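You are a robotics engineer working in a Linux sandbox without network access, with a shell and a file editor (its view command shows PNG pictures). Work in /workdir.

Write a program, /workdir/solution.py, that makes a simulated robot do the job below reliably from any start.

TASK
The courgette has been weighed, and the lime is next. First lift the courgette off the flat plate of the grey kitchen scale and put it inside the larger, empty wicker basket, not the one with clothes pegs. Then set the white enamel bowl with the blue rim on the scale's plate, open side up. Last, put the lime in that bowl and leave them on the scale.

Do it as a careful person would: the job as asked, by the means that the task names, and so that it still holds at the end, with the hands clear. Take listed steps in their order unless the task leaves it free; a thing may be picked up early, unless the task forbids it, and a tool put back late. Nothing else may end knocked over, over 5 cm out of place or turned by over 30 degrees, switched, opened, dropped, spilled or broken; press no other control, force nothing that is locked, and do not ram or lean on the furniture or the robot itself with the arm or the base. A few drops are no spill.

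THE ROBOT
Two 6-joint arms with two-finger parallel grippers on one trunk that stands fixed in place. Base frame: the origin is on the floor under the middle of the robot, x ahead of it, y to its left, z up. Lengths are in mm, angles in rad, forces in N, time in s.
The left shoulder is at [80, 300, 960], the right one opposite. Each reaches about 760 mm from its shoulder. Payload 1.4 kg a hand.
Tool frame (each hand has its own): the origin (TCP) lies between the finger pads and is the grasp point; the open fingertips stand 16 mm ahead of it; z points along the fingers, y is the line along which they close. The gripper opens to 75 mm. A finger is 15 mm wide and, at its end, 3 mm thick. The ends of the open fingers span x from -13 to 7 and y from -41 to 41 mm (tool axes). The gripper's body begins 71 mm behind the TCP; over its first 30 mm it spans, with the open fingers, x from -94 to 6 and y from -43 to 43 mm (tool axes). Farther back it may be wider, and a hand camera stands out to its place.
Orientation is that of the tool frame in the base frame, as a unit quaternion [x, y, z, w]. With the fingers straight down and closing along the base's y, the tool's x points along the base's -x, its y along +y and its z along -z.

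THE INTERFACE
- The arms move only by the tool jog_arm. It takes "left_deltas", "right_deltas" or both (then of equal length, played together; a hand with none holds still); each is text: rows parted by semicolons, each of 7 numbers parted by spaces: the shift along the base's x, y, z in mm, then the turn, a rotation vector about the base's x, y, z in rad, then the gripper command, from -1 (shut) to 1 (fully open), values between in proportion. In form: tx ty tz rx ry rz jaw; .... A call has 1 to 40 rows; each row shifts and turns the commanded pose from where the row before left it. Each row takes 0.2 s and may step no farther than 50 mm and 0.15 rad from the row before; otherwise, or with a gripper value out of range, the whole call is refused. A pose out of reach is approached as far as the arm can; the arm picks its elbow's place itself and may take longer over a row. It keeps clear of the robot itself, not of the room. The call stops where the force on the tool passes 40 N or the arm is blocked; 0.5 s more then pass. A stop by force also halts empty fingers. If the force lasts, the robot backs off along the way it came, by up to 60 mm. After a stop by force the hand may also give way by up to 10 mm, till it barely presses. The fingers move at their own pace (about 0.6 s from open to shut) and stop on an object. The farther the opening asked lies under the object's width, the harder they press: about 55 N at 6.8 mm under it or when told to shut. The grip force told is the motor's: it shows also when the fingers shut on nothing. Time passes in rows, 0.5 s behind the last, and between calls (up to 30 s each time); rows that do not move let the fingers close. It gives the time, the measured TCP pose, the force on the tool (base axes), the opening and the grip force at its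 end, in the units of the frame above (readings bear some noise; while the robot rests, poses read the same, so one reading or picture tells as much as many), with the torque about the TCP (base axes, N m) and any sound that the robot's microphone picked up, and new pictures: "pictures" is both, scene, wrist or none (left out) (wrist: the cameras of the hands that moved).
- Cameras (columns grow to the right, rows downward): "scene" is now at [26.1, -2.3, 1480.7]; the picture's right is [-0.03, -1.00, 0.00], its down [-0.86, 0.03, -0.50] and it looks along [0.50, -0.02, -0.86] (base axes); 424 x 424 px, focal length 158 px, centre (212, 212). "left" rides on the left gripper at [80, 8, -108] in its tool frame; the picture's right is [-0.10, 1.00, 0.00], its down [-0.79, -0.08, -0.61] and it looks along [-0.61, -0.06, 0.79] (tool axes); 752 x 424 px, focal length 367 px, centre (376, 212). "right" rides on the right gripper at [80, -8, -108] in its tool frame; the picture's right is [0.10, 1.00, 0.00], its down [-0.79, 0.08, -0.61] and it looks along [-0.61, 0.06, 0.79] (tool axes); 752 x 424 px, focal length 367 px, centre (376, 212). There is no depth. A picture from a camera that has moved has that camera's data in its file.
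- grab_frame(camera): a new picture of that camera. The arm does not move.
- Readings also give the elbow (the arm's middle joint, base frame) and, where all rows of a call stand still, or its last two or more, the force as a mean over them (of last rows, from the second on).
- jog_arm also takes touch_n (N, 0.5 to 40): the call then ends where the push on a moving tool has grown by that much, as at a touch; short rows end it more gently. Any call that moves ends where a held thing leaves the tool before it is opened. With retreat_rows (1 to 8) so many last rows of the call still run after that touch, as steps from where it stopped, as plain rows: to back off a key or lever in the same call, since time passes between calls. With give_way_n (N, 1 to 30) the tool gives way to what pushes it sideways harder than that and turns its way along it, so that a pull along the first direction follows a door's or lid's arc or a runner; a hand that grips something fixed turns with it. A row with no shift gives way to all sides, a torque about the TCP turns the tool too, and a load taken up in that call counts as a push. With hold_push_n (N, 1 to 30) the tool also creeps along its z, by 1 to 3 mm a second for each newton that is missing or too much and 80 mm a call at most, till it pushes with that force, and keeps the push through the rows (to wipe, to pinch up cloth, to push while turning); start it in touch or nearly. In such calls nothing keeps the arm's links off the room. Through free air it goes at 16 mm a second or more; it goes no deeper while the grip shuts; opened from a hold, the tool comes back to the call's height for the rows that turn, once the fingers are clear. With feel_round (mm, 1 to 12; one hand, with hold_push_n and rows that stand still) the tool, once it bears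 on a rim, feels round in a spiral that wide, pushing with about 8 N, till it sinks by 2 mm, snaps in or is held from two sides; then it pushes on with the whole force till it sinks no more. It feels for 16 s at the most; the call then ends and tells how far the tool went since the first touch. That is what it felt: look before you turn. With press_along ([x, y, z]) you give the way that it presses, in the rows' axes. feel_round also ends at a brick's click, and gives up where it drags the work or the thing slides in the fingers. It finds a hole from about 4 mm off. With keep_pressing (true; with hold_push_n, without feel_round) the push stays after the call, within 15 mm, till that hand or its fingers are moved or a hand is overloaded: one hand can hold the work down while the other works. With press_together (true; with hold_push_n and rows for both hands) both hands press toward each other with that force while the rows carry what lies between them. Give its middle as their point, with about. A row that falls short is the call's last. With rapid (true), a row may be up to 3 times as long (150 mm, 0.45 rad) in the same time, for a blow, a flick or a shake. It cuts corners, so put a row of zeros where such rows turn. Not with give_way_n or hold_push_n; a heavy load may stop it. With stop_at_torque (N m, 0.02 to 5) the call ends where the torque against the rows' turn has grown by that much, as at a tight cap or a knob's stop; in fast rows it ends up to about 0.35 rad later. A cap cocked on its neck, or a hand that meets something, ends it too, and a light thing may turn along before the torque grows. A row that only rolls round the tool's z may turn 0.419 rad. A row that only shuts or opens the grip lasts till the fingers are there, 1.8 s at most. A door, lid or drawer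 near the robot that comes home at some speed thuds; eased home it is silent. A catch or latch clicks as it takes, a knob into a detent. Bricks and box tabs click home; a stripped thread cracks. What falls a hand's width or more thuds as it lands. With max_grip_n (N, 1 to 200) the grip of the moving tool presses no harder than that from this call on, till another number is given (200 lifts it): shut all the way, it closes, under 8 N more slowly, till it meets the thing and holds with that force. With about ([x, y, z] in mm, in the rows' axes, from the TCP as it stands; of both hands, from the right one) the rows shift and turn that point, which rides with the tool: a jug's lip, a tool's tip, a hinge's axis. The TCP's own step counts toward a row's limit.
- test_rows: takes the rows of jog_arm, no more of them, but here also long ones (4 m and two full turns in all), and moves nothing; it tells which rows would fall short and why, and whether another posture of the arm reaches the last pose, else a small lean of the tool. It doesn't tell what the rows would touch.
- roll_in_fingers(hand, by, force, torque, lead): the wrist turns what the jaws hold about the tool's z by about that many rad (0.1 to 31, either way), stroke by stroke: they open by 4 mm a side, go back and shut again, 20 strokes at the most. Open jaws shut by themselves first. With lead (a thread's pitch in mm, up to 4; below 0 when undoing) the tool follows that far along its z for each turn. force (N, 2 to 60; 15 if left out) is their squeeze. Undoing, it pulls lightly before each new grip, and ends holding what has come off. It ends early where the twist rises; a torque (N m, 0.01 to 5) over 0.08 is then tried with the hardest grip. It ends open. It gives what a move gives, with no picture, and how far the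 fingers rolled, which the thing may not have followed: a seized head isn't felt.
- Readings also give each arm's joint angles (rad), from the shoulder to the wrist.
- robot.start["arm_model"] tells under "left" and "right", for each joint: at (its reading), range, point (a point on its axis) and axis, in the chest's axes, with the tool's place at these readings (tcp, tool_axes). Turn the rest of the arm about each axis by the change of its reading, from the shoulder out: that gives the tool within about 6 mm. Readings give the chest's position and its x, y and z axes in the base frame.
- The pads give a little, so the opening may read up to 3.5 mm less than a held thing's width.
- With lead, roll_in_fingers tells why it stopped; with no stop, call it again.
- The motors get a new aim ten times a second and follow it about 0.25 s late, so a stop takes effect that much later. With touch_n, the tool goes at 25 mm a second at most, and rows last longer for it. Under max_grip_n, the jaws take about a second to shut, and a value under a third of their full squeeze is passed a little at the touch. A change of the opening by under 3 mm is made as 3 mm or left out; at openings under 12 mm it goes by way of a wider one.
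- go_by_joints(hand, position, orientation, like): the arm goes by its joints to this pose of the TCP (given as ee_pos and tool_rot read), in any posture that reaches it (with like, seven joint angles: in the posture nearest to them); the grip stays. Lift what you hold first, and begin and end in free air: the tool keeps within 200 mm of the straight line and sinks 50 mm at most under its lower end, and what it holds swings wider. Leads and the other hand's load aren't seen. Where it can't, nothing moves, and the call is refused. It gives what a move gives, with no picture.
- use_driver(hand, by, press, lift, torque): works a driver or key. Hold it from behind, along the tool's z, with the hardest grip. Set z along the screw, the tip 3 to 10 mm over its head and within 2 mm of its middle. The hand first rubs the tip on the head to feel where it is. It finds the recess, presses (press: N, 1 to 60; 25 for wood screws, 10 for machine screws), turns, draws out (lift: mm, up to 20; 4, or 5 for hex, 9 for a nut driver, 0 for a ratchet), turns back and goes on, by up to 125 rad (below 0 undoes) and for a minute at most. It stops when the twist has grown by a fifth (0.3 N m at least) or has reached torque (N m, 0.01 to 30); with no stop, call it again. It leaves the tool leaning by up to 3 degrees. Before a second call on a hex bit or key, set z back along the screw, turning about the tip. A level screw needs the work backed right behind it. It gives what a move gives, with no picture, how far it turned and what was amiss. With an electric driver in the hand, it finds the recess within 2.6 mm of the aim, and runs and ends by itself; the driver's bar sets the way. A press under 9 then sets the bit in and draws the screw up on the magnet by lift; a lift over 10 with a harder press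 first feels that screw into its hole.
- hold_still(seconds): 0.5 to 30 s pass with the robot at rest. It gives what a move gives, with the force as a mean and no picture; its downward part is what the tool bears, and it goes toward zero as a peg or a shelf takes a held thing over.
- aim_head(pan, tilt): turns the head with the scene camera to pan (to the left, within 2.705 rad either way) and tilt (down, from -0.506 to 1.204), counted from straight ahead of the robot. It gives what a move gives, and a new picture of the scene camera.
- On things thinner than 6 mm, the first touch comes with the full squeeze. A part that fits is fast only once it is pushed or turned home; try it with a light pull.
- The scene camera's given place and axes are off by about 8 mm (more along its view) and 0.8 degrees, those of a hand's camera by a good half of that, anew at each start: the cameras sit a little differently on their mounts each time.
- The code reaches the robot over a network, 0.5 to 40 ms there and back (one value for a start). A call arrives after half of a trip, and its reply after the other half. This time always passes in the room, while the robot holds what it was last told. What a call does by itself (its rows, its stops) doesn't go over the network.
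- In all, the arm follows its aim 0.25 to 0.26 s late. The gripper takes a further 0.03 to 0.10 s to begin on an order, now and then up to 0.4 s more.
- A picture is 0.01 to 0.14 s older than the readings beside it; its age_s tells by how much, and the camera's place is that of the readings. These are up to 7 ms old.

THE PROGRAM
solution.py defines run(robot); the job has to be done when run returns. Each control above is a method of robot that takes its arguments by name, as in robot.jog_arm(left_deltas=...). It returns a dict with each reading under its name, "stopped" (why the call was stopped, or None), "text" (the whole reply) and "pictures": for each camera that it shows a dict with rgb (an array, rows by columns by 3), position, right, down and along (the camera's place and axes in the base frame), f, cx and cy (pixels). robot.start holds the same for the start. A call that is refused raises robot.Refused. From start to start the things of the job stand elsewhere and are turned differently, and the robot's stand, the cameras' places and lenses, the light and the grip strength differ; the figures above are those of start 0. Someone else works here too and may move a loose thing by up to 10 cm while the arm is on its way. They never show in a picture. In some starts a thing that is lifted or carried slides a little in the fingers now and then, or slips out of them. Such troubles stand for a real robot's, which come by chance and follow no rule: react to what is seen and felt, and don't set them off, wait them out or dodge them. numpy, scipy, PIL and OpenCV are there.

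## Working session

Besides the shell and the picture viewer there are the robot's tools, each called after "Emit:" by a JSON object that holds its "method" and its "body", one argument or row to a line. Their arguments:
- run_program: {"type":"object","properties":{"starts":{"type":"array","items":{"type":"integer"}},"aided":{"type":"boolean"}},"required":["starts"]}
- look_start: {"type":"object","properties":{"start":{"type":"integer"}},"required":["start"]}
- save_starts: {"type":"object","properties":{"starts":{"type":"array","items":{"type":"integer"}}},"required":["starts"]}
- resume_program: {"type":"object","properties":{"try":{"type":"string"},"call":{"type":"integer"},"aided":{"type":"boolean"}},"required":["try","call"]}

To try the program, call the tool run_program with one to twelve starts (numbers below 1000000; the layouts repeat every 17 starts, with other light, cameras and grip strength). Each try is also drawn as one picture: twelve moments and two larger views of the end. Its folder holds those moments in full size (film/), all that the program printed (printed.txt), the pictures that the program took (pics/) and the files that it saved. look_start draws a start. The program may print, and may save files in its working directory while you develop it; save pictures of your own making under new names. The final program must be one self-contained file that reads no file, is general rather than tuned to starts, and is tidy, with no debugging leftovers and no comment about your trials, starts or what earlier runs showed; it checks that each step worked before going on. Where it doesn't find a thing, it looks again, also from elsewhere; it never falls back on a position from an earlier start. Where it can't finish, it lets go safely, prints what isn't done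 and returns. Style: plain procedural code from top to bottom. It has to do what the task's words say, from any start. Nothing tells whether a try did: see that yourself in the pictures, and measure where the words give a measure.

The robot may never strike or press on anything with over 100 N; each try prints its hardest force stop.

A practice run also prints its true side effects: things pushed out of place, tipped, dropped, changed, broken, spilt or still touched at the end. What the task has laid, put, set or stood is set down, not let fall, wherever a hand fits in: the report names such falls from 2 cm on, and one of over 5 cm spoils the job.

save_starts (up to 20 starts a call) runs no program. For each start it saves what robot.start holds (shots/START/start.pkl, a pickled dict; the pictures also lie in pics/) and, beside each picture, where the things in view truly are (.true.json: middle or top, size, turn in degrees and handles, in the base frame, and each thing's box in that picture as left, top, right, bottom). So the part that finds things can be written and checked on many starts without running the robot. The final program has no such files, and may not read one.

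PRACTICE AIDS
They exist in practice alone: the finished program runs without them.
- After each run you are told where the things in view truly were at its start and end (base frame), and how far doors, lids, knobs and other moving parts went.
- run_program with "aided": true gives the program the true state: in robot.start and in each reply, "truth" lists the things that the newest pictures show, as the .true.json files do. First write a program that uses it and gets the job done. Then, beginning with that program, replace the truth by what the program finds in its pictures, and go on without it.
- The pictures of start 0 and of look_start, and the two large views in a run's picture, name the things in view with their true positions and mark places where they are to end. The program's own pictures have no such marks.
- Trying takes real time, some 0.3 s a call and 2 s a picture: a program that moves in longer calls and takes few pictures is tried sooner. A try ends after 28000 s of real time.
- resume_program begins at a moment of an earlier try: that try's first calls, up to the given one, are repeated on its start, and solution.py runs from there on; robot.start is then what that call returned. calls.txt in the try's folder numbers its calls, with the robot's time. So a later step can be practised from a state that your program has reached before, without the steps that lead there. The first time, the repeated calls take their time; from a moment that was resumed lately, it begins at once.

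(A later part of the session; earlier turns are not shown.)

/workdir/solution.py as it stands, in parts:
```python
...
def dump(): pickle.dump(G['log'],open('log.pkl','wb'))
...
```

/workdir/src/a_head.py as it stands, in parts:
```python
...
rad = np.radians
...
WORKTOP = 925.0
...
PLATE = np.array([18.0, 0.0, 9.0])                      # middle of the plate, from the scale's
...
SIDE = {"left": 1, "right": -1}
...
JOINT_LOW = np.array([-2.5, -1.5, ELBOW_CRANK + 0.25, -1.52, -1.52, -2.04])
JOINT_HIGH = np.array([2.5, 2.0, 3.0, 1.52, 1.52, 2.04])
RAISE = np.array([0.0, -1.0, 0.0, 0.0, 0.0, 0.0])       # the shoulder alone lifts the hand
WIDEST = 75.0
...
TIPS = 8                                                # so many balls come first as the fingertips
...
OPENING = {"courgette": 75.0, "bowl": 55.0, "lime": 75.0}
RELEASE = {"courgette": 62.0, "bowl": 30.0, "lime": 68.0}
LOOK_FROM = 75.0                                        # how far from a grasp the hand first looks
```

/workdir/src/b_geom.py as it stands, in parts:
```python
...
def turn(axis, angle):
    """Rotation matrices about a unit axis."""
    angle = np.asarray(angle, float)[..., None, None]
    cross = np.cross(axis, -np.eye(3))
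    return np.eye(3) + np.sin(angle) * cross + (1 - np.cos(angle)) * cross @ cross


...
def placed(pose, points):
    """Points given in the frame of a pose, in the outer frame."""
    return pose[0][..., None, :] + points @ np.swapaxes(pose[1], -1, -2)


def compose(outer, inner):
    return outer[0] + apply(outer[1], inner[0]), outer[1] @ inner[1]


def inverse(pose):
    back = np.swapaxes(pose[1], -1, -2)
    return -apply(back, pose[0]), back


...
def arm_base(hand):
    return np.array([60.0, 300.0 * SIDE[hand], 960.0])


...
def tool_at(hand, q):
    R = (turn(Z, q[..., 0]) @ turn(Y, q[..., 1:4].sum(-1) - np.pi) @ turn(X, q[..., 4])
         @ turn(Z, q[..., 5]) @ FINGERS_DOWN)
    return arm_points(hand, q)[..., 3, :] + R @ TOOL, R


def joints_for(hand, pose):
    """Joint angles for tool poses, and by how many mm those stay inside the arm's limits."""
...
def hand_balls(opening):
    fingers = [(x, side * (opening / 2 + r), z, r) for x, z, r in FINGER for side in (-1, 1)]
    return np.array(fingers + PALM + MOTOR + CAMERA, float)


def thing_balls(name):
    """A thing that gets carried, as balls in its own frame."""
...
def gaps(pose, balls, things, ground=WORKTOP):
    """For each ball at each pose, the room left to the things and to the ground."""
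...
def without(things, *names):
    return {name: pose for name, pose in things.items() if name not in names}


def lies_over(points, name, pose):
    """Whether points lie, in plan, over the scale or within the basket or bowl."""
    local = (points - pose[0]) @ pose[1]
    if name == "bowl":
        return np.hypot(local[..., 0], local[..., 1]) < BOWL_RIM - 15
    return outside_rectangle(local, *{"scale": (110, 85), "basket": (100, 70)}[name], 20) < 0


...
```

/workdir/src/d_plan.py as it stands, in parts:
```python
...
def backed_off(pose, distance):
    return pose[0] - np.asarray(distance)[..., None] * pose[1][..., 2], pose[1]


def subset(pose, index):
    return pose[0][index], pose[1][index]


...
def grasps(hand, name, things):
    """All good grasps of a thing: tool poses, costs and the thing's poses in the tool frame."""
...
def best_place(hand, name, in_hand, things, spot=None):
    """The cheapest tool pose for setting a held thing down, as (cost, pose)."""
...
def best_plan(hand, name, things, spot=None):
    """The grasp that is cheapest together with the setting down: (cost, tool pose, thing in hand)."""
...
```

```bash
cd /workdir/src; cat >> a_head.py <<'E'
GRIP_FORCE = {"courgette": 22.0, "bowl": 35.0, "lime": 18.0}
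HELD_WIDTH = {"courgette": (28.0, 54.0), "bowl": (0.8, 16.0), "lime": (34.0, 64.0)}
GOAL = {"courgette": "basket", "bowl": "scale", "lime": "bowl"}
PARKED = np.array([1.3, -0.2, 1.7, 0.9, 0.0, 0.0])      # swung aside, out of the head's view

E
cat > e_move.py <<'E'

# ---------------------------------------------------------------- moving

def tool_pose(rig, hand):
    reading = rig["reading"]
    return np.array(reading[hand + "_ee_pos"]), Rotation.from_quat(reading[hand + "_tool_rot"]).as_matrix()


def joints_now(rig, hand):
    return joints_for(hand, tool_pose(rig, hand))[0]


def opening_now(rig, hand):
    return rig["reading"][hand + "_opening"]


def jog(rig, hand, corners, step=35.0, **options):
    """Go through the given joint angles in rows of at most `step` mm. False if it was cut short."""
    corners = np.vstack([rig["aim"][hand], np.clip(corners, JOINT_LOW, JOINT_HIGH)])
    fine = np.linspace(corners[:-1], corners[1:], 20, axis=1).reshape(-1, 6)
    p, R = tool_at(hand, fine)
    turned = Rotation.from_matrix(R[1:] @ np.swapaxes(R[:-1], 1, 2)).magnitude()
    rows = np.maximum(np.linalg.norm(np.diff(p, axis=0), axis=1) / step, turned / min(step / 220, 0.13))
    rows = np.r_[0, np.cumsum(rows + 1e-9)]
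    pace = np.ones(int(np.ceil(rows[-1])) + 1)
    pace[[0, -1]] = 0.5
    marks = np.r_[0, np.cumsum(pace)] * rows[-1] / pace.sum()
    path = np.stack([np.interp(marks, rows, joint) for joint in fine.T], -1)
    p, R = tool_at(hand, path)
    deltas = np.c_[np.diff(p, axis=0), Rotation.from_matrix(R[1:] @ np.swapaxes(R[:-1], 1, 2)).as_rotvec()]
    rig["aim"][hand] = path[-1]
    if not send_rows(rig, hand, deltas, **options):
        rig["aim"][hand] = joints_now(rig, hand)
        return False
    return True


def send_rows(rig, hand, deltas, **options):
    jaw = 2 * rig["opening"][hand] / WIDEST - 1
    rows = [" ".join(f"{value:.5f}" for value in (*delta, jaw)) for delta in deltas]
    for first in range(0, len(rows), 40):
        reading = rig["robot"].jog_arm(**{hand + "_deltas": ";".join(rows[first:first + 40])}, **options)
        rig["reading"] = reading
        if reading["stopped"] or "out of reach" in reading["text"]:
            return False
    return True


def set_fingers(rig, hand, opening, **options):
    rig["opening"][hand] = opening
    send_rows(rig, hand, np.zeros((3, 6)), **options)


def settle(rig, hand, q, tolerance=2.5):
    """The soft joints rest off their aim: shift the aim until the tool reads where it should."""
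    for _ in range(3):
        if np.linalg.norm(tool_pose(rig, hand)[0] - tool_at(hand, q)[0]) < tolerance:
            break
        trim = np.clip(rig["aim"][hand] - joints_now(rig, hand), -0.05, 0.05)
        if not jog(rig, hand, [q + trim], 10):
            break


def travel(rig, hand, goal, things, load=None, stay_over=False):
    """Go to the goal's joint angles, raised on the way just enough to clear everything."""
    balls = hand_balls(max(opening_now(rig, hand), rig["opening"][hand]))
    if load is not None:
        balls = np.vstack([balls, load])
    start = joints_now(rig, hand)
    length = np.linalg.norm(tool_at(hand, goal)[0] - tool_at(hand, start)[0]) + 150 * abs(goal - start).max()
    path = np.linspace(start, goal, 2 + int(length / 20))
    levels = np.arange(0, 0.6, 0.015)
    tight = gaps(tool_at(hand, path[:, None] + levels[:, None] * RAISE), balls, things).min(-1) < HEADROOM
    lift = maximum_filter1d((tight * (levels + levels[1])).max(-1), 5)
    corners = path + lift[:, None] * RAISE
    if not stay_over:
        corners = np.vstack([corners, goal])
    return jog(rig, hand, corners, 40 if load is None else 25), corners[-1]


def slide(rig, hand, pose, step=12.0):
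    """Move the tool straight to a pose nearby, keeping the present trim of the joints."""
    here = joints_now(rig, hand)
    trim = np.clip(rig["aim"][hand] - here, -0.05, 0.05)
    line = np.linspace(tool_pose(rig, hand)[0], pose[0], 5)[1:]
    return jog(rig, hand, joints_for(hand, (line, np.tile(pose[1], (4, 1, 1))))[0] + trim, step)


def lift(rig, hand, height, step=10.0):
    """Raise (or lower) the hand by the shoulder alone."""
    lever = np.linalg.norm((tool_pose(rig, hand)[0] - arm_base(hand))[:2]) - 20
    return jog(rig, hand, [rig["aim"][hand] + RAISE * height / lever], step)


def sag(rig, hand):
    """How far the tool reads under its aim; it falls when the hand bears on something."""
    return tool_at(hand, rig["aim"][hand])[0][2] - tool_pose(rig, hand)[0][2]


def park(rig, hand, things, load=None):
    goal = PARKED * [SIDE[hand], 1, 1, 1, 1, 1]
    for _ in range(3):
        if travel(rig, hand, goal, things, load)[0]:
            break
    if load is None:
        # An absolute move, so that the aim kept here is the robot's own again.
        p, R = tool_at(hand, goal)
        try:
            rig["reading"] = rig["robot"].go_by_joints(
                hand=hand, position=p.tolist(), orientation=Rotation.from_matrix(R).as_quat().tolist())
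            rig["aim"][hand] = goal
        except rig["robot"].Refused:
            pass


def clear_view(rig):
    """Bring both hands up from where they start, in front of the worktop, and swing them aside."""
    for hand in SIDE:
        p, R = tool_pose(rig, hand)
        inward = (arm_base(hand) - p) * [1, 1, 0]
        if p[2] < WORKTOP + 60:
            back = p + 30 * inward / np.linalg.norm(inward)
            up = np.array([*back[:2], WORKTOP + 80])
            jog(rig, hand, [joints_for(hand, (point, R))[0] for point in (back, up)])
        jog(rig, hand, [rig["aim"][hand] + 0.25 * RAISE])
        park(rig, hand, {})

E
cat >> a_head.py <<'E'
HEADROOM = 24.0                                         # room kept to everything while travelling

E
cat > f_task.py <<'E'

# ---------------------------------------------------------------- picking and placing

def as_read(pose, offset):
    """A pose in the room as the arm has to read it, given by how much it reads too high."""
    return pose[0] + offset * Z, pose[1]


def holds(rig, hand, name):
    low, high = HELD_WIDTH[name]
    return low < opening_now(rig, hand) < high


def pick(rig, hand, name, things, grasp, spot):
    """Look, close in and grip. Gives the thing's pose in the hand, or None."""
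    rig["opening"][hand] = OPENING[name]
    for _ in range(4):
        view = joints_for(hand, as_read(backed_off(grasp, LOOK_FROM), rig["offset"][hand]))[0]
        if not travel(rig, hand, view, things)[0]:
            return None
        before = things[name]
        if not look_closely(rig, hand, name, things):
            return None
        grasp = follow(hand, name, grasp, before, things, spot)
        if grasp is None:
            return None
        target = as_read(grasp, rig["offset"][hand])
        p, R = tool_pose(rig, hand)
        if np.linalg.norm(backed_off(target, LOOK_FROM)[0] - p) > 30 or np.trace(R.T @ grasp[1]) < 2.93:
            continue
        near = backed_off(target, 42)
        if not slide(rig, hand, near):
            return None
        settle(rig, hand, joints_for(hand, near)[0])
        before = things[name]
        if not look_closely(rig, hand, name, things):
            return None
        if np.linalg.norm(things[name][0] - before[0]) < 12:
            break
        slide(rig, hand, backed_off(target, LOOK_FROM))
        grasp = follow(hand, name, grasp, before, things, spot)
        if grasp is None:
            return None
    else:
        return None
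    target = as_read((grasp[0] + things[name][0] - before[0], grasp[1]), rig["offset"][hand])
    slide(rig, hand, backed_off(target, -2), 10)
    short = (target[0] - tool_pose(rig, hand)[0]) @ target[1][:, 2]
    if 3 < short < 22:
        jog(rig, hand, [rig["aim"][hand] + joints_for(hand, backed_off(target, -min(short, 7)))[0]
                        - joints_for(hand, target)[0]], 8)
    if short < 22:
        set_fingers(rig, hand, 0, max_grip_n=GRIP_FORCE[name])
        if holds(rig, hand, name):
            in_hand = compose(inverse(tool_pose(rig, hand)), as_read(things[name], rig["offset"][hand]))
            lift(rig, hand, 22 - min(sag(rig, hand), 0), 8)
            if holds(rig, hand, name):
                return in_hand
    let_go(rig, hand, name)
    return None


def follow(hand, name, grasp, before, things, spot):
    """Keep the grasp if the thing was found about where it was thought, else plan anew."""
    shift = things[name][0] - before[0]
    pose, cost, _ = grasps(hand, name, things)
    if len(cost):
        change = (np.linalg.norm(pose[0] - grasp[0] - shift, axis=1) / 10
                  + Rotation.from_matrix(pose[1] @ grasp[1].T).magnitude() / rad(4))
        best = np.argmin(change + cost / 4)
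        if np.linalg.norm(shift) < 30 and change[best] < 4:
            return subset(pose, best)
    return best_plan(hand, name, things, spot)[1]


def let_go(rig, hand, name):
    """Take the push off the hand, open it and draw it out along the fingers."""
    pressed = min(sag(rig, hand) + 5, 0)
    if pressed < -3:
        lift(rig, hand, -pressed)
    set_fingers(rig, hand, min(max(RELEASE[name], opening_now(rig, hand) + 16), WIDEST))
    p, R = tool_pose(rig, hand)
    slide(rig, hand, (p - 25 * R[:, 2] + 12 * Z, R))


def lower(rig, hand, name, target, others):
    """Lower the held thing until it bears on its support. False if it is held up too high."""
    q = joints_for(hand, target)[0]
    lever = np.linalg.norm((target[0] - arm_base(hand))[:2]) - 20
    depths = np.arange(0, 24, 2.0)
    lowered = as_read(tool_at(hand, q - np.outer(depths / lever, RAISE)), -rig["offset"][hand])
    free = np.cumprod(gaps(lowered, hand_balls(opening_now(rig, hand))[TIPS:], others).min(-1) > 4)
    deepest = max(depths[free > 0], default=0)
    lift(rig, hand, -max(tool_pose(rig, hand)[0][2] - target[0][2] - 45, 12), 12)
    free_sag = sag(rig, hand)
    for _ in range(16):
        height = tool_pose(rig, hand)[0][2] - target[0][2]
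        pressed = free_sag - sag(rig, hand)
        if not holds(rig, hand, name) or height < 2 - deepest or pressed > (11 if height < 8 else 22):
            break
        lift(rig, hand, -min(max(height - 4, 7), height + deepest), 7)
    return height < 20


def put(rig, hand, name, things, in_hand, spot):
    """Carry the held thing to its goal, or to a spot, look again there and set it down."""
    others = without(things, name)
    for _ in range(5):
        target = best_place(hand, name, in_hand, others, spot)[1]
        if target is None or not holds(rig, hand, name):
            return False
        balls = thing_balls(name)
        load = np.c_[placed(in_hand, balls[:, :3]), balls[:, 3]]
        arrived, over = travel(rig, hand, joints_for(hand, as_read(target, rig["offset"][hand]))[0], others, load, True)
        if not arrived:
            continue
        if spot is None and not look_closely(rig, hand, GOAL[name], others, (name, in_hand)):
            park(rig, hand, others, load)
            others.update(survey(rig, others, skip=name))
            continue
        in_hand = look_in_hand(rig, hand, name, in_hand)
        better = best_place(hand, name, in_hand, others, spot)[1]
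        if better is None or np.linalg.norm(better[0] - target[0]) > 35 or np.trace(better[1].T @ target[1]) < 2.85:
            continue
        target = as_read(better, rig["offset"][hand])
        load = np.c_[placed(in_hand, balls[:, :3]), balls[:, 3]]
        arrived, over = travel(rig, hand, joints_for(hand, target)[0], others, load, True)
        settle(rig, hand, over, 4)
        if lower(rig, hand, name, target, others):
            things.update(others)
            things[name] = as_read(compose(tool_pose(rig, hand), in_hand), -rig["offset"][hand])
            let_go(rig, hand, name)
            return True
        lift(rig, hand, 50)
    return False


def is_done(name, things):
    middle, goal = things[name][0], things[GOAL[name]]
    if name == "bowl":
        return np.linalg.norm((middle - placed(goal, PLATE[None])[0])[:2]) < 32
    return bool(lies_over(middle, GOAL[name], goal))


def move_thing(rig, name, things):
    plans = [(*best_plan(hand, name, things), hand) for hand in SIDE]
    cost, grasp, _, hand = min(plans, key=lambda plan: plan[0])
    if grasp is None:
        return
    in_hand = pick(rig, hand, name, things, grasp, None)
    if in_hand is not None:
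        put(rig, hand, name, things, in_hand, None)
    park(rig, hand, things)


def run(robot):
    rig = {"robot": robot, "reading": robot.start, "opening": dict.fromkeys(SIDE, WIDEST),
           "offset": dict.fromkeys(SIDE, 0.0)}
    rig["aim"] = {hand: joints_now(rig, hand) for hand in SIDE}
    clear_view(rig)
    things = {}
    for _ in range(6):
        things = survey(rig, things)
        left_to_do = [name for name in GOAL if not is_done(name, things)]
        if not left_to_do:
            break
        move_thing(rig, left_to_do[0], things)
    print(left_to_do)
E
cat > dev_log.py <<'E'

# ---------------------------------------------------------------- DEV
import pickle, traceback
np.set_printoptions(precision=1,suppress=True,linewidth=170)
NAMES={'courgette':'courgette','mending basket':'basket','enamel bowl':'bowl','lime':'lime','kitchen scale':'scale'}
LOG=[]; TXT=[]; TRUE={}
def say(*a): TXT.append(' '.join(str(x) for x in a))
def note_truth(r):
    for x in r.get('truth',[]):
        if x['name'] in NAMES: TRUE[NAMES[x['name']]]=x
def true_pose(n):
    x=TRUE[n]; return np.array(x['centre']),turn(Z,rad(x['yaw']+90*(n=='scale')))
def tstr(*ns): return ' '.join('%s%s y%d t%d'%(n[:2],[int(v) for v in TRUE[n]['centre']],TRUE[n]['yaw'],TRUE[n]['tilt']) for n in ns if n in TRUE)
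CUR={'name':None}
def wrap(fn,pre=None,post=None):
    f=globals()[fn]
    def g(*a,**k):
        if pre: pre(*a,**k)
        r=f(*a,**k)
        if post: post(r,*a,**k)
        return r
    globals()[fn]=g
def _sent(ok,rig,hand,deltas,**k):
    import sys
    r=rig['reading']; note_truth(r); p,R=tool_pose(rig,hand); f=sys._getframe(2); n=[]
    while f and len(n)<3:
        if f.f_code.co_name not in('g','jog','send_rows'): n.append(f.f_code.co_name)
        f=f.f_back
    say('%5.1f'%r['time'],hand[0],'<'.join(n[:2]),len(deltas),p,'lag',p-tool_at(hand,rig['aim'][hand])[0],'op',r[hand+'_opening'],'%.0f'%r[hand+'_gripper_force'],tstr(CUR['name']),'' if ok else 'STOP '+str(r['stopped'])[:90]+str([v for a,v in r.items() if 'out of' in a]))
wrap('send_rows',post=_sent)
def _mv(rig,name,things,*a): CUR['name']=name; say('=== move',name,{n:v[0].round().tolist() for n,v in things.items()}); say('    true',tstr(*TRUE))
wrap('move_thing',pre=_mv)
def desc(R): return 'tilt %2.0f lean %3.0f slant %3.0f'%(np.degrees(np.arccos(-R[2,2])),np.degrees(np.arcsin(R[2,1])),np.degrees(np.arctan2(-R[2,0],-R[2,2])))
wrap('best_plan',post=lambda r,hand,name,*a:say('  plan',hand,name,'%.1f'%r[0],*((r[1][0],desc(r[1][1])) if r[1] else ())))
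wrap('follow',post=lambda r,*a:say('  follow',*((r[0],desc(r[1])) if r else (None,))))
wrap('lower',pre=lambda rig,hand,name,t,*a:say('  lower to',t[0],desc(t[1])),post=lambda r,*a:say('  lowered',r,tstr(*TRUE)))
_run=run
def run(robot):
    note_truth(robot.start)
    try: _run(robot)
    except Exception: say(traceback.format_exc()); print('CRASH',traceback.format_exc()[-400:])
    open('log.txt','w').write('\n'.join(TXT)+'\n'); pickle.dump(LOG,open('log.pkl','wb'))
E
cat > dev_truth.py <<'E'
def survey(rig,things,skip=None):
    r=rig['robot'].aim_head(pan=0,tilt=.75); rig['reading']=r; note_truth(r)
    LOG.append(dict(kind='survey',pic=r['pictures']['scene'],true=dict(TRUE),reading={k:v for k,v in r.items() if k!='pictures'}))
    return {n:true_pose(n) for n in TRUE if n!=skip}
def look_closely(rig,hand,name,things,held=None):
    r=rig['robot'].grab_frame(camera=hand); note_truth(r)
    LOG.append(dict(kind='close',name=name,hand=hand,held=held,pic=r['pictures'][hand],true=dict(TRUE),reading={k:v for k,v in rig['reading'].items() if k!='pictures'}))
    say('  look',name,true_pose(name)[0]-things[name][0])
    things[name]=true_pose(name); return True
def look_in_hand(rig,hand,name,in_hand): return in_hand
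E
cd ..; cat src/{a_head,b_geom,d_plan,e_move,f_task,dev_truth,dev_log}.py > solution.py; python3 -c "import solution"
```

```text
(no output)
```

Emit:
{"method": "run_program", "body": {
  "starts": [16],
  "aided": true
}}

```text
start 16: the program ran to its end; ended at 164 s after 101 calls; force stops 0; side effects: none; picture: runs/008_start16/film.png
truly, at the start (base frame, mm): courgette middle [600.0, 19.0, 966.0], turned -90.0 degrees; mending basket middle [613.0, -306.0, 965.0], turned 104.0 degrees; enamel bowl middle [597.0, 398.0, 961.0], turned 40.0 degrees; kitchen scale pan top [608.0, 19.0, 943.0], turned -90.0 degrees; lime middle [569.0, 199.0, 948.0], turned -1.0 degrees; kitchen scale middle [590.0, 19.0, 934.0], turned -90.0 degrees; card laundry ticket middle [760.0, 310.0, 925.0], turned -90.0 degrees; cells drawer middle [767.0, 295.0, 772.0], slid to 0.0 (shut 0.0, open 460.0); pegs drawer middle [767.0, -360.0, 772.0], slid to 0.2 (shut 0.0, open 460.0); laundry pod middle [784.0, -170.0, 933.0], turned -76.0 degrees; card laundry ticket middle [820.0, 310.0, 925.0], turned -95.0 degrees
truly, at the end (base frame, mm): courgette middle [624.0, -313.0, 954.0], turned -107.0 degrees; mending basket middle [616.0, -309.0, 965.0], turned 103.0 degrees; enamel bowl middle [599.0, 15.0, 979.0], turned -12.0 degrees; kitchen scale pan top [608.0, 19.0, 943.0], turned -90.0 degrees; lime middle [610.0, 19.0, 970.0], turned -33.0 degrees; rechargeable cell middle [561.0, 591.0, 932.0], turned -96.0 degrees
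truly, parts that move: cells drawer slides from 0 (shut) to 460 (open) mm: 0 at the start, 0 to 0 on the way, 0 at the end; pegs drawer slides from 0 (shut) to 460 (open) mm: 0.2 at the start, 0.2 to 0.2 on the way, 0.2 at the end; kitchen scale tare button slides from 0 (shut) to 2 (open) mm: -0 at the start, -0 to -0 on the way, -0 at the end; pods drawer slides from 0 (shut) to 460 (open) mm: 0 at the start, 0 to 0 on the way, 0 at the end; moisture meter switch turns from 0 (shut) to 36 (open) degrees: -0 at the start, -0 to -0 on the way, -0 at the end
[]
```

```bash
cd /workdir; cut -c1-190 $(ls -d runs/* | tail -1)/log.txt | tail -n +7
```

```text
=== move courgette {'courgette': [600.0, 19.0, 966.0], 'basket': [613.0, -306.0, 965.0], 'bowl': [597.0, 398.0, 961.0], 'lime': [569.0, 199.0, 948.0], 'scale': [590.0, 19.0, 934.0]}
    true co[600, 19, 966] y-90 t0 ba[613, -306, 965] y104 t0 bo[597, 398, 961] y40 t0 li[569, 199, 948] y-1 t0 sc[590, 19, 934] y-90 t0
  plan left courgette inf
  plan right courgette 32.4 [597.2  21.  970.5] tilt 47 lean -27 slant  40
 22.2 r travel<pick 25 [ 564.9  -28.  1024.8] lag [-0.5 -4.4  3.1] op 75.1 0 co[600, 19, 966] y-90 t0 
  look courgette [0. 0. 0.]
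  follow [597.2  21.  970.5] tilt 47 lean -27 slant  40
 23.9 r slide<pick 5 [577.8  -2.8 998.7] lag [-1.7 -3.2  2.9] op 75.1 0 co[600, 19, 966] y-90 t0 
  look courgette [0. 0. 0.]
 25.7 r slide<pick 6 [601.8  25.8 981.7] lag [ 2.6  0.4 15.8] op 74.8 0 co[600, 19, 966] y-90 t0 
 29.1 r set_fingers<pick 3 [602.2  25.6 976.6] lag [ 3.   0.2 10.7] op 40.2 21 co[604, 20, 966] y-96 t0 
 30.8 r lift<pick 6 [597.8  22.6 978.7] lag [ -0.3  -2.2 -19.7] op 40.2 20 co[599, 17, 966] y-96 t1 
 34.6 r travel<put 16 [ 602.3 -299.4 1049.6] lag [ -3.1   1.2 -26.7] op 40.0 19 co[602, -301, 1040] y-114 t11 
  look basket [ 0. -6.  0.]
 36.0 r travel<put 4 [ 599.8 -305.2 1048.5] lag [ -8.9   1.3 -12. ] op 40.0 20 co[599, -307, 1041] y-114 t12 
 37.1 r settle<put 3 [ 607.6 -306.4 1056. ] lag [ -9.4   1.4 -17. ] op 40.0 20 co[608, -308, 1047] y-114 t12 
 38.1 r settle<put 2 [ 609.3 -306.6 1058.4] lag [ -8.6   1.3 -19.3] op 40.0 20 co[609, -308, 1049] y-114 t12 
  lower to [ 618.  -306.6  972.3] tilt 31 lean -24 slant  21
 39.6 r lift<lower 5 [ 615.6 -306.8 1024.4] lag [ -9.8   1.2 -11.2] op 40.0 20 co[615, -308, 1016] y-113 t12 
 41.9 r lift<lower 9 [ 619.4 -307.5  980.7] lag [-10.6   0.5  -5.7] op 40.0 20 co[619, -309, 972] y-111 t12 
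 43.0 r lift<lower 3 [ 621.7 -309.   974.3] lag [-8.6 -1.  -5. ] op 40.0 20 co[621, -311, 966] y-110 t8 
 44.2 r lift<lower 3 [ 623.5 -307.9  969.1] lag [-7.   0.1 -3.1] op 40.0 19 co[623, -313, 959] y-108 t4 
 45.3 r lift<lower 3 [ 624.5 -308.8  964.7] lag [-6.1 -0.8 -0.4] op 40.0 19 co[624, -314, 954] y-107 t2 
 46.2 r lift<lower 2 [ 624.9 -308.8  964.8] lag [-5.7 -0.8  6.2] op 40.0 20 co[625, -314, 954] y-107 t2 
  lowered True co[625, -314, 954] y-107 t2 ba[616, -309, 965] y103 t0 bo[597, 398, 961] y40 t0 li[569, 199, 948] y-1 t0 sc[590, 19, 934] y-90 t0
 47.5 r set_fingers<let_go 3 [ 628.  -307.8  964.3] lag [-2.6  0.2  5.7] op 62.1 0 co[624, -313, 954] y-107 t0 
 48.9 r slide<let_go 4 [ 620.1 -313.1  987.7] lag [ 0.7  1.1 -4.3] op 62.1 0 co[624, -313, 954] y-107 t0 
 53.8 r travel<park 22 [ 152.8 -624.9 1087.3] lag [ 2.5  0.3 -1.8] op 62.1 0 co[624, -313, 954] y-107 t0 
=== move bowl {'courgette': [624.0, -313.0, 954.0], 'basket': [616.0, -309.0, 965.0], 'bowl': [597.0, 398.0, 961.0], 'lime': [569.0, 199.0, 948.0], 'scale': [590.0, 19.0, 934.0]}
    true co[624, -313, 954] y-107 t0 ba[616, -309, 965] y103 t0 bo[597, 398, 961] y40 t0 li[569, 199, 948] y-1 t0 sc[590, 19, 934] y-90 t0
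  plan left bowl 0.4 [521.7 384.7 981.5] tilt 22 lean  20 slant -10
  plan right bowl inf
 60.6 l travel<pick 22 [ 498.3  367.5 1052.9] lag [-0.7 -0.   2. ] op 55.1 0 bo[597, 398, 961] y40 t0 
  look bowl [0. 0. 0.]
  follow [521.7 384.7 981.5] tilt 22 lean  20 slant -10
 62.0 l slide<pick 4 [ 509.3  373.7 1024.5] lag [-0.2 -1.3  6.2] op 55.1 0 bo[582, 347, 961] y39 t0 
 63.0 l settle<pick 2 [ 508.8  376.4 1018.3] lag [-0.3 -0.   4.1] op 55.1 0 bo[582, 347, 961] y39 t0 
  look bowl [-15. -51.   0.]
 64.3 l slide<pick 4 [ 501.4  367.6 1038.8] lag [ 1.6  0.1 -8.1] op 55.1 0 bo[582, 347, 961] y39 t0 
  plan left bowl 0.4 [515.7 308.8 981.5] tilt 22 lean -20 slant -10
  follow [515.7 308.8 981.5] tilt 22 lean -20 slant -10
 70.8 l travel<pick 29 [ 488.7  306.7 1048.4] lag [ 1.3 -0.7 -2.5] op 55.1 0 bo[582, 347, 961] y39 t0 
  look bowl [0. 0. 0.]
  follow [515.7 308.8 981.5] tilt 22 lean -20 slant -10
 72.2 l slide<pick 4 [ 496.8  308.5 1029.3] lag [-1.8 -0.2  6.3] op 55.1 0 bo[582, 347, 961] y39 t0 
 73.1 l settle<pick 2 [ 500.   308.7 1018.1] lag [-1.5  0.5  4.1] op 55.1 0 bo[582, 347, 961] y39 t0 
  look bowl [0. 0. 0.]
 74.8 l slide<pick 6 [517.3 308.3 981. ] lag [-0.2  0.1  5.6] op 55.1 0 bo[582, 347, 961] y39 t0 
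 78.0 l set_fingers<pick 3 [519.7 308.3 980.1] lag [2.2 0.1 4.7] op 2.7 33 bo[580, 359, 963] y49 t3 
 79.5 l lift<pick 5 [508.9 307.8 983.5] lag [ -6.9  -0.2 -18.3] op 2.7 33 bo[569, 358, 963] y49 t1 
 81.3 l travel<put 15 [ 535.5  206.8 1053.4] lag [  2.3 177.8  32.2] op 0.0 0 bo[577, 280, 961] y51 t0 STOP stopped in row 7 (left hand): the held thing left the tool; the commanded pose is 
 85.3 l travel<park 17 [ 151.3  624.3 1087.2] lag [ 1.  -0.9 -1.9] op 0.0 0 bo[577, 280, 961] y51 t0 
=== move bowl {'courgette': [624.0, -313.0, 954.0], 'basket': [616.0, -309.0, 965.0], 'bowl': [577.0, 280.0, 961.0], 'lime': [576.0, 180.0, 948.0], 'scale': [590.0, 19.0, 934.0]}
    true co[624, -313, 954] y-107 t0 ba[616, -309, 965] y103 t0 bo[577, 280, 961] y51 t0 li[576, 180, 948] y5 t26 sc[590, 19, 934] y-90 t0
  plan left bowl 0.4 [501.7 266.7 981.5] tilt 22 lean  20 slant -10
  plan right bowl inf
 92.1 l travel<pick 22 [ 477.4  249.2 1051.2] lag [-1.6 -0.3  0.3] op 55.1 0 bo[577, 280, 961] y51 t0 
  look bowl [0. 0. 0.]
  follow [501.7 266.7 981.5] tilt 22 lean  20 slant -10
 93.5 l slide<pick 4 [ 489.4  256.1 1025.3] lag [-1.3 -1.3  5.2] op 55.1 0 bo[577, 280, 961] y51 t0 
 94.4 l settle<pick 2 [ 489.5  257.  1018.5] lag [-0.7 -1.4  3.4] op 55.1 0 bo[577, 280, 961] y51 t0 
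  look bowl [0. 0. 0.]
 96.2 l slide<pick 6 [501.8 268.5 983.2] lag [-0.8 -0.2  7. ] op 55.1 0 bo[577, 280, 961] y51 t0 
 99.1 l set_fingers<pick 3 [504.  268.8 980.2] lag [1.4 0.1 4. ] op 8.6 32 bo[577, 271, 961] y44 t1 
100.6 l lift<pick 5 [495.4 269.3 982.7] lag [ -5.5   0.1 -18.8] op 8.6 32 bo[568, 272, 961] y44 t1 
103.6 l travel<put 12 [ 544.9   82.6 1013.5] lag [-11.2   6.9 -15.6] op 8.4 31 bo[587, 22, 996] y-13 t3 
  look scale [0. 0. 0.]
104.7 l travel<put 3 [ 546.4   81.6 1009.6] lag [-10.5   6.4 -11.7] op 8.4 31 bo[588, 21, 991] y-13 t3 
105.8 l settle<put 3 [ 556.2   75.4 1015.8] lag [-10.7   6.3 -18. ] op 8.4 31 bo[598, 14, 1001] y-13 t5 
106.8 l settle<put 2 [ 557.6   74.4 1014.8] lag [ -8.5   4.6 -23.8] op 8.4 31 bo[600, 13, 1000] y-13 t6 
107.8 l settle<put 2 [ 557.1   74.8 1015.6] lag [ -8.1   4.  -29.5] op 8.4 31 bo[599, 14, 1000] y-13 t5 
  lower to [558.8  74.1 997.7] tilt 23 lean  21 slant -10
108.9 l lift<lower 3 [ 557.    75.2 1013.9] lag [ -9.8   5.3 -19.1] op 8.4 31 bo[599, 14, 999] y-13 t5 
110.0 l lift<lower 3 [ 557.5   74.6 1008.4] lag [-10.6   5.5 -12.2] op 8.4 31 bo[599, 13, 992] y-13 t5 
111.1 l lift<lower 3 [ 558.1   74.1 1000.7] lag [-10.7   5.3 -12.7] op 8.4 31 bo[600, 13, 984] y-13 t4 
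112.3 l lift<lower 3 [559.3  73.4 998.7] lag [-10.1   5.   -7.6] op 8.4 31 bo[601, 13, 982] y-13 t4 
  lowered True co[624, -313, 954] y-107 t0 ba[616, -309, 965] y103 t0 bo[601, 13, 982] y-13 t4 li[576, 180, 948] y5 t26 sc[590, 19, 934] y-90 t0
113.6 l set_fingers<let_go 3 [ 566.7   69.8 1005.9] lag [-2.7  1.4 -0.4] op 30.5 0 bo[602, 12, 979] y-13 t0 
115.1 l slide<let_go 5 [ 559.3   72.5 1033. ] lag [-0.4  0.5 -8. ] op 30.5 0 bo[602, 11, 979] y-12 t0 
121.5 l travel<park 29 [ 151.2  625.4 1088.7] lag [ 0.9  0.2 -0.4] op 30.5 0 bo[602, 11, 979] y-12 t0 
=== move lime {'courgette': [624.0, -313.0, 954.0], 'basket': [616.0, -309.0, 965.0], 'bowl': [602.0, 11.0, 979.0], 'lime': [576.0, 180.0, 948.0], 'scale': [590.0, 19.0, 934.0]}
    true co[624, -313, 954] y-107 t0 ba[616, -309, 965] y103 t0 bo[602, 11, 979] y-12 t0 li[576, 180, 948] y5 t26 sc[590, 19, 934] y-90 t0
  plan left lime 8.2 [574.2 179.8 947.1] tilt 27 lean   0 slant  27
  plan right lime inf
127.9 l travel<pick 19 [ 539.1  174.9 1015.5] lag [-1.3 -0.8  1.6] op 74.8 0 li[576, 180, 948] y5 t26 
  look lime [0. 0. 0.]
  follow [574.2 179.8 947.1] tilt 27 lean   0 slant  27
129.4 l slide<pick 4 [555.4 177.2 989.7] lag [-1.2 -1.1  6.8] op 74.8 0 li[576, 180, 948] y5 t26 
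130.3 l settle<pick 2 [555.8 177.4 981.6] lag [-0.7 -1.2  3.9] op 74.8 0 li[576, 180, 948] y5 t26 
131.3 l settle<pick 2 [555.7 178.  982.7] lag [-0.3 -0.7  2.1] op 74.8 0 li[576, 180, 948] y5 t26 
  look lime [0. 0. 0.]
133.1 l slide<pick 6 [574.5 178.4 950.7] lag [-0.8 -2.3  7.6] op 74.8 0 li[576, 180, 948] y5 t26 
134.0 l pick<move_thing 2 [575.3 180.3 946.7] lag [-1.4 -0.6  6.5] op 74.8 0 li[576, 180, 948] y5 t26 
137.1 l set_fingers<pick 3 [577.  179.8 943.2] lag [ 0.3 -1.1  3. ] op 43.5 15 li[576, 180, 948] y5 t25 
138.7 l lift<pick 5 [575.1 180.7 951.2] lag [ -1.9  -0.1 -14. ] op 43.5 15 li[574, 180, 956] y5 t25 
141.7 l travel<put 12 [ 598.3   16.  1038.1] lag [-1.6  4.3  1.3] op 43.5 15 li[594, 19, 1045] y-29 t28 
  look bowl [0. 0. 0.]
143.1 l travel<put 4 [ 600.7   13.9 1003.6] lag [-2.4  3.8  2.4] op 43.5 15 li[597, 16, 1010] y-29 t26 
144.0 l settle<put 2 [603.8  10.1 997.2] lag [-1.6  3.9 -1.6] op 43.5 15 li[600, 13, 1003] y-29 t26 
144.9 l settle<put 2 [603.4   9.7 997.1] lag [-1.2  3.5 -5.7] op 43.5 15 li[600, 12, 1003] y-29 t26 
145.8 l settle<put 2 [603.1   8.5 997.8] lag [-1.1  1.9 -9.1] op 43.5 15 li[600, 11, 1004] y-29 t27 
  lower to [604.2   9.5 974.4] tilt 48 lean   0 slant  48
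146.9 l lift<lower 3 [603.4   8.6 996.9] lag [-1.6  2.4  2. ] op 43.5 16 li[600, 11, 1003] y-29 t27 
148.3 l lift<lower 4 [603.9   8.1 978.2] lag [-1.8  2.3  1.9] op 43.5 15 li[601, 11, 984] y-29 t26 
149.4 l lift<lower 3 [604.9   7.7 970.6] lag [-0.9  2.   1.4] op 43.5 15 li[602, 10, 977] y-29 t26 
150.5 l lift<lower 3 [604.7   8.3 965.4] lag [-1.1  2.6  3.2] op 43.5 16 li[601, 10, 972] y-29 t25 
151.6 l lift<lower 3 [604.7   7.3 965. ] lag [-1.1  1.6  9.8] op 43.5 16 li[602, 10, 972] y-29 t26 
152.8 l lift<lower 3 [607.6   5.8 964.6] lag [ 1.9  0.  16.4] op 43.5 16 li[605, 9, 972] y-29 t26 
  lowered True co[624, -313, 954] y-107 t0 ba[616, -309, 965] y103 t0 bo[602, 11, 979] y-12 t0 li[605, 9, 972] y-29 t26 sc[590, 19, 934] y-90 t0
153.9 l lift<let_go 3 [607.6   5.7 965.1] lag [ 1.8 -0.   5.5] op 43.5 15 li[605, 9, 972] y-29 t26 
155.2 l set_fingers<let_go 3 [607.8   6.2 965.2] lag [2.  0.5 5.6] op 67.5 0 li[613, 5, 970] y-33 t26 
156.5 l slide<let_go 4 [593.3  13.7 984.1] lag [ 3.7 -0.7 -4.3] op 67.5 0 li[611, 16, 970] y-34 t7 
162.3 l travel<park 26 [ 152.3  627.8 1089.4] lag [2.  2.6 0.3] op 67.5 0 li[610, 19, 970] y-33 t0 
```

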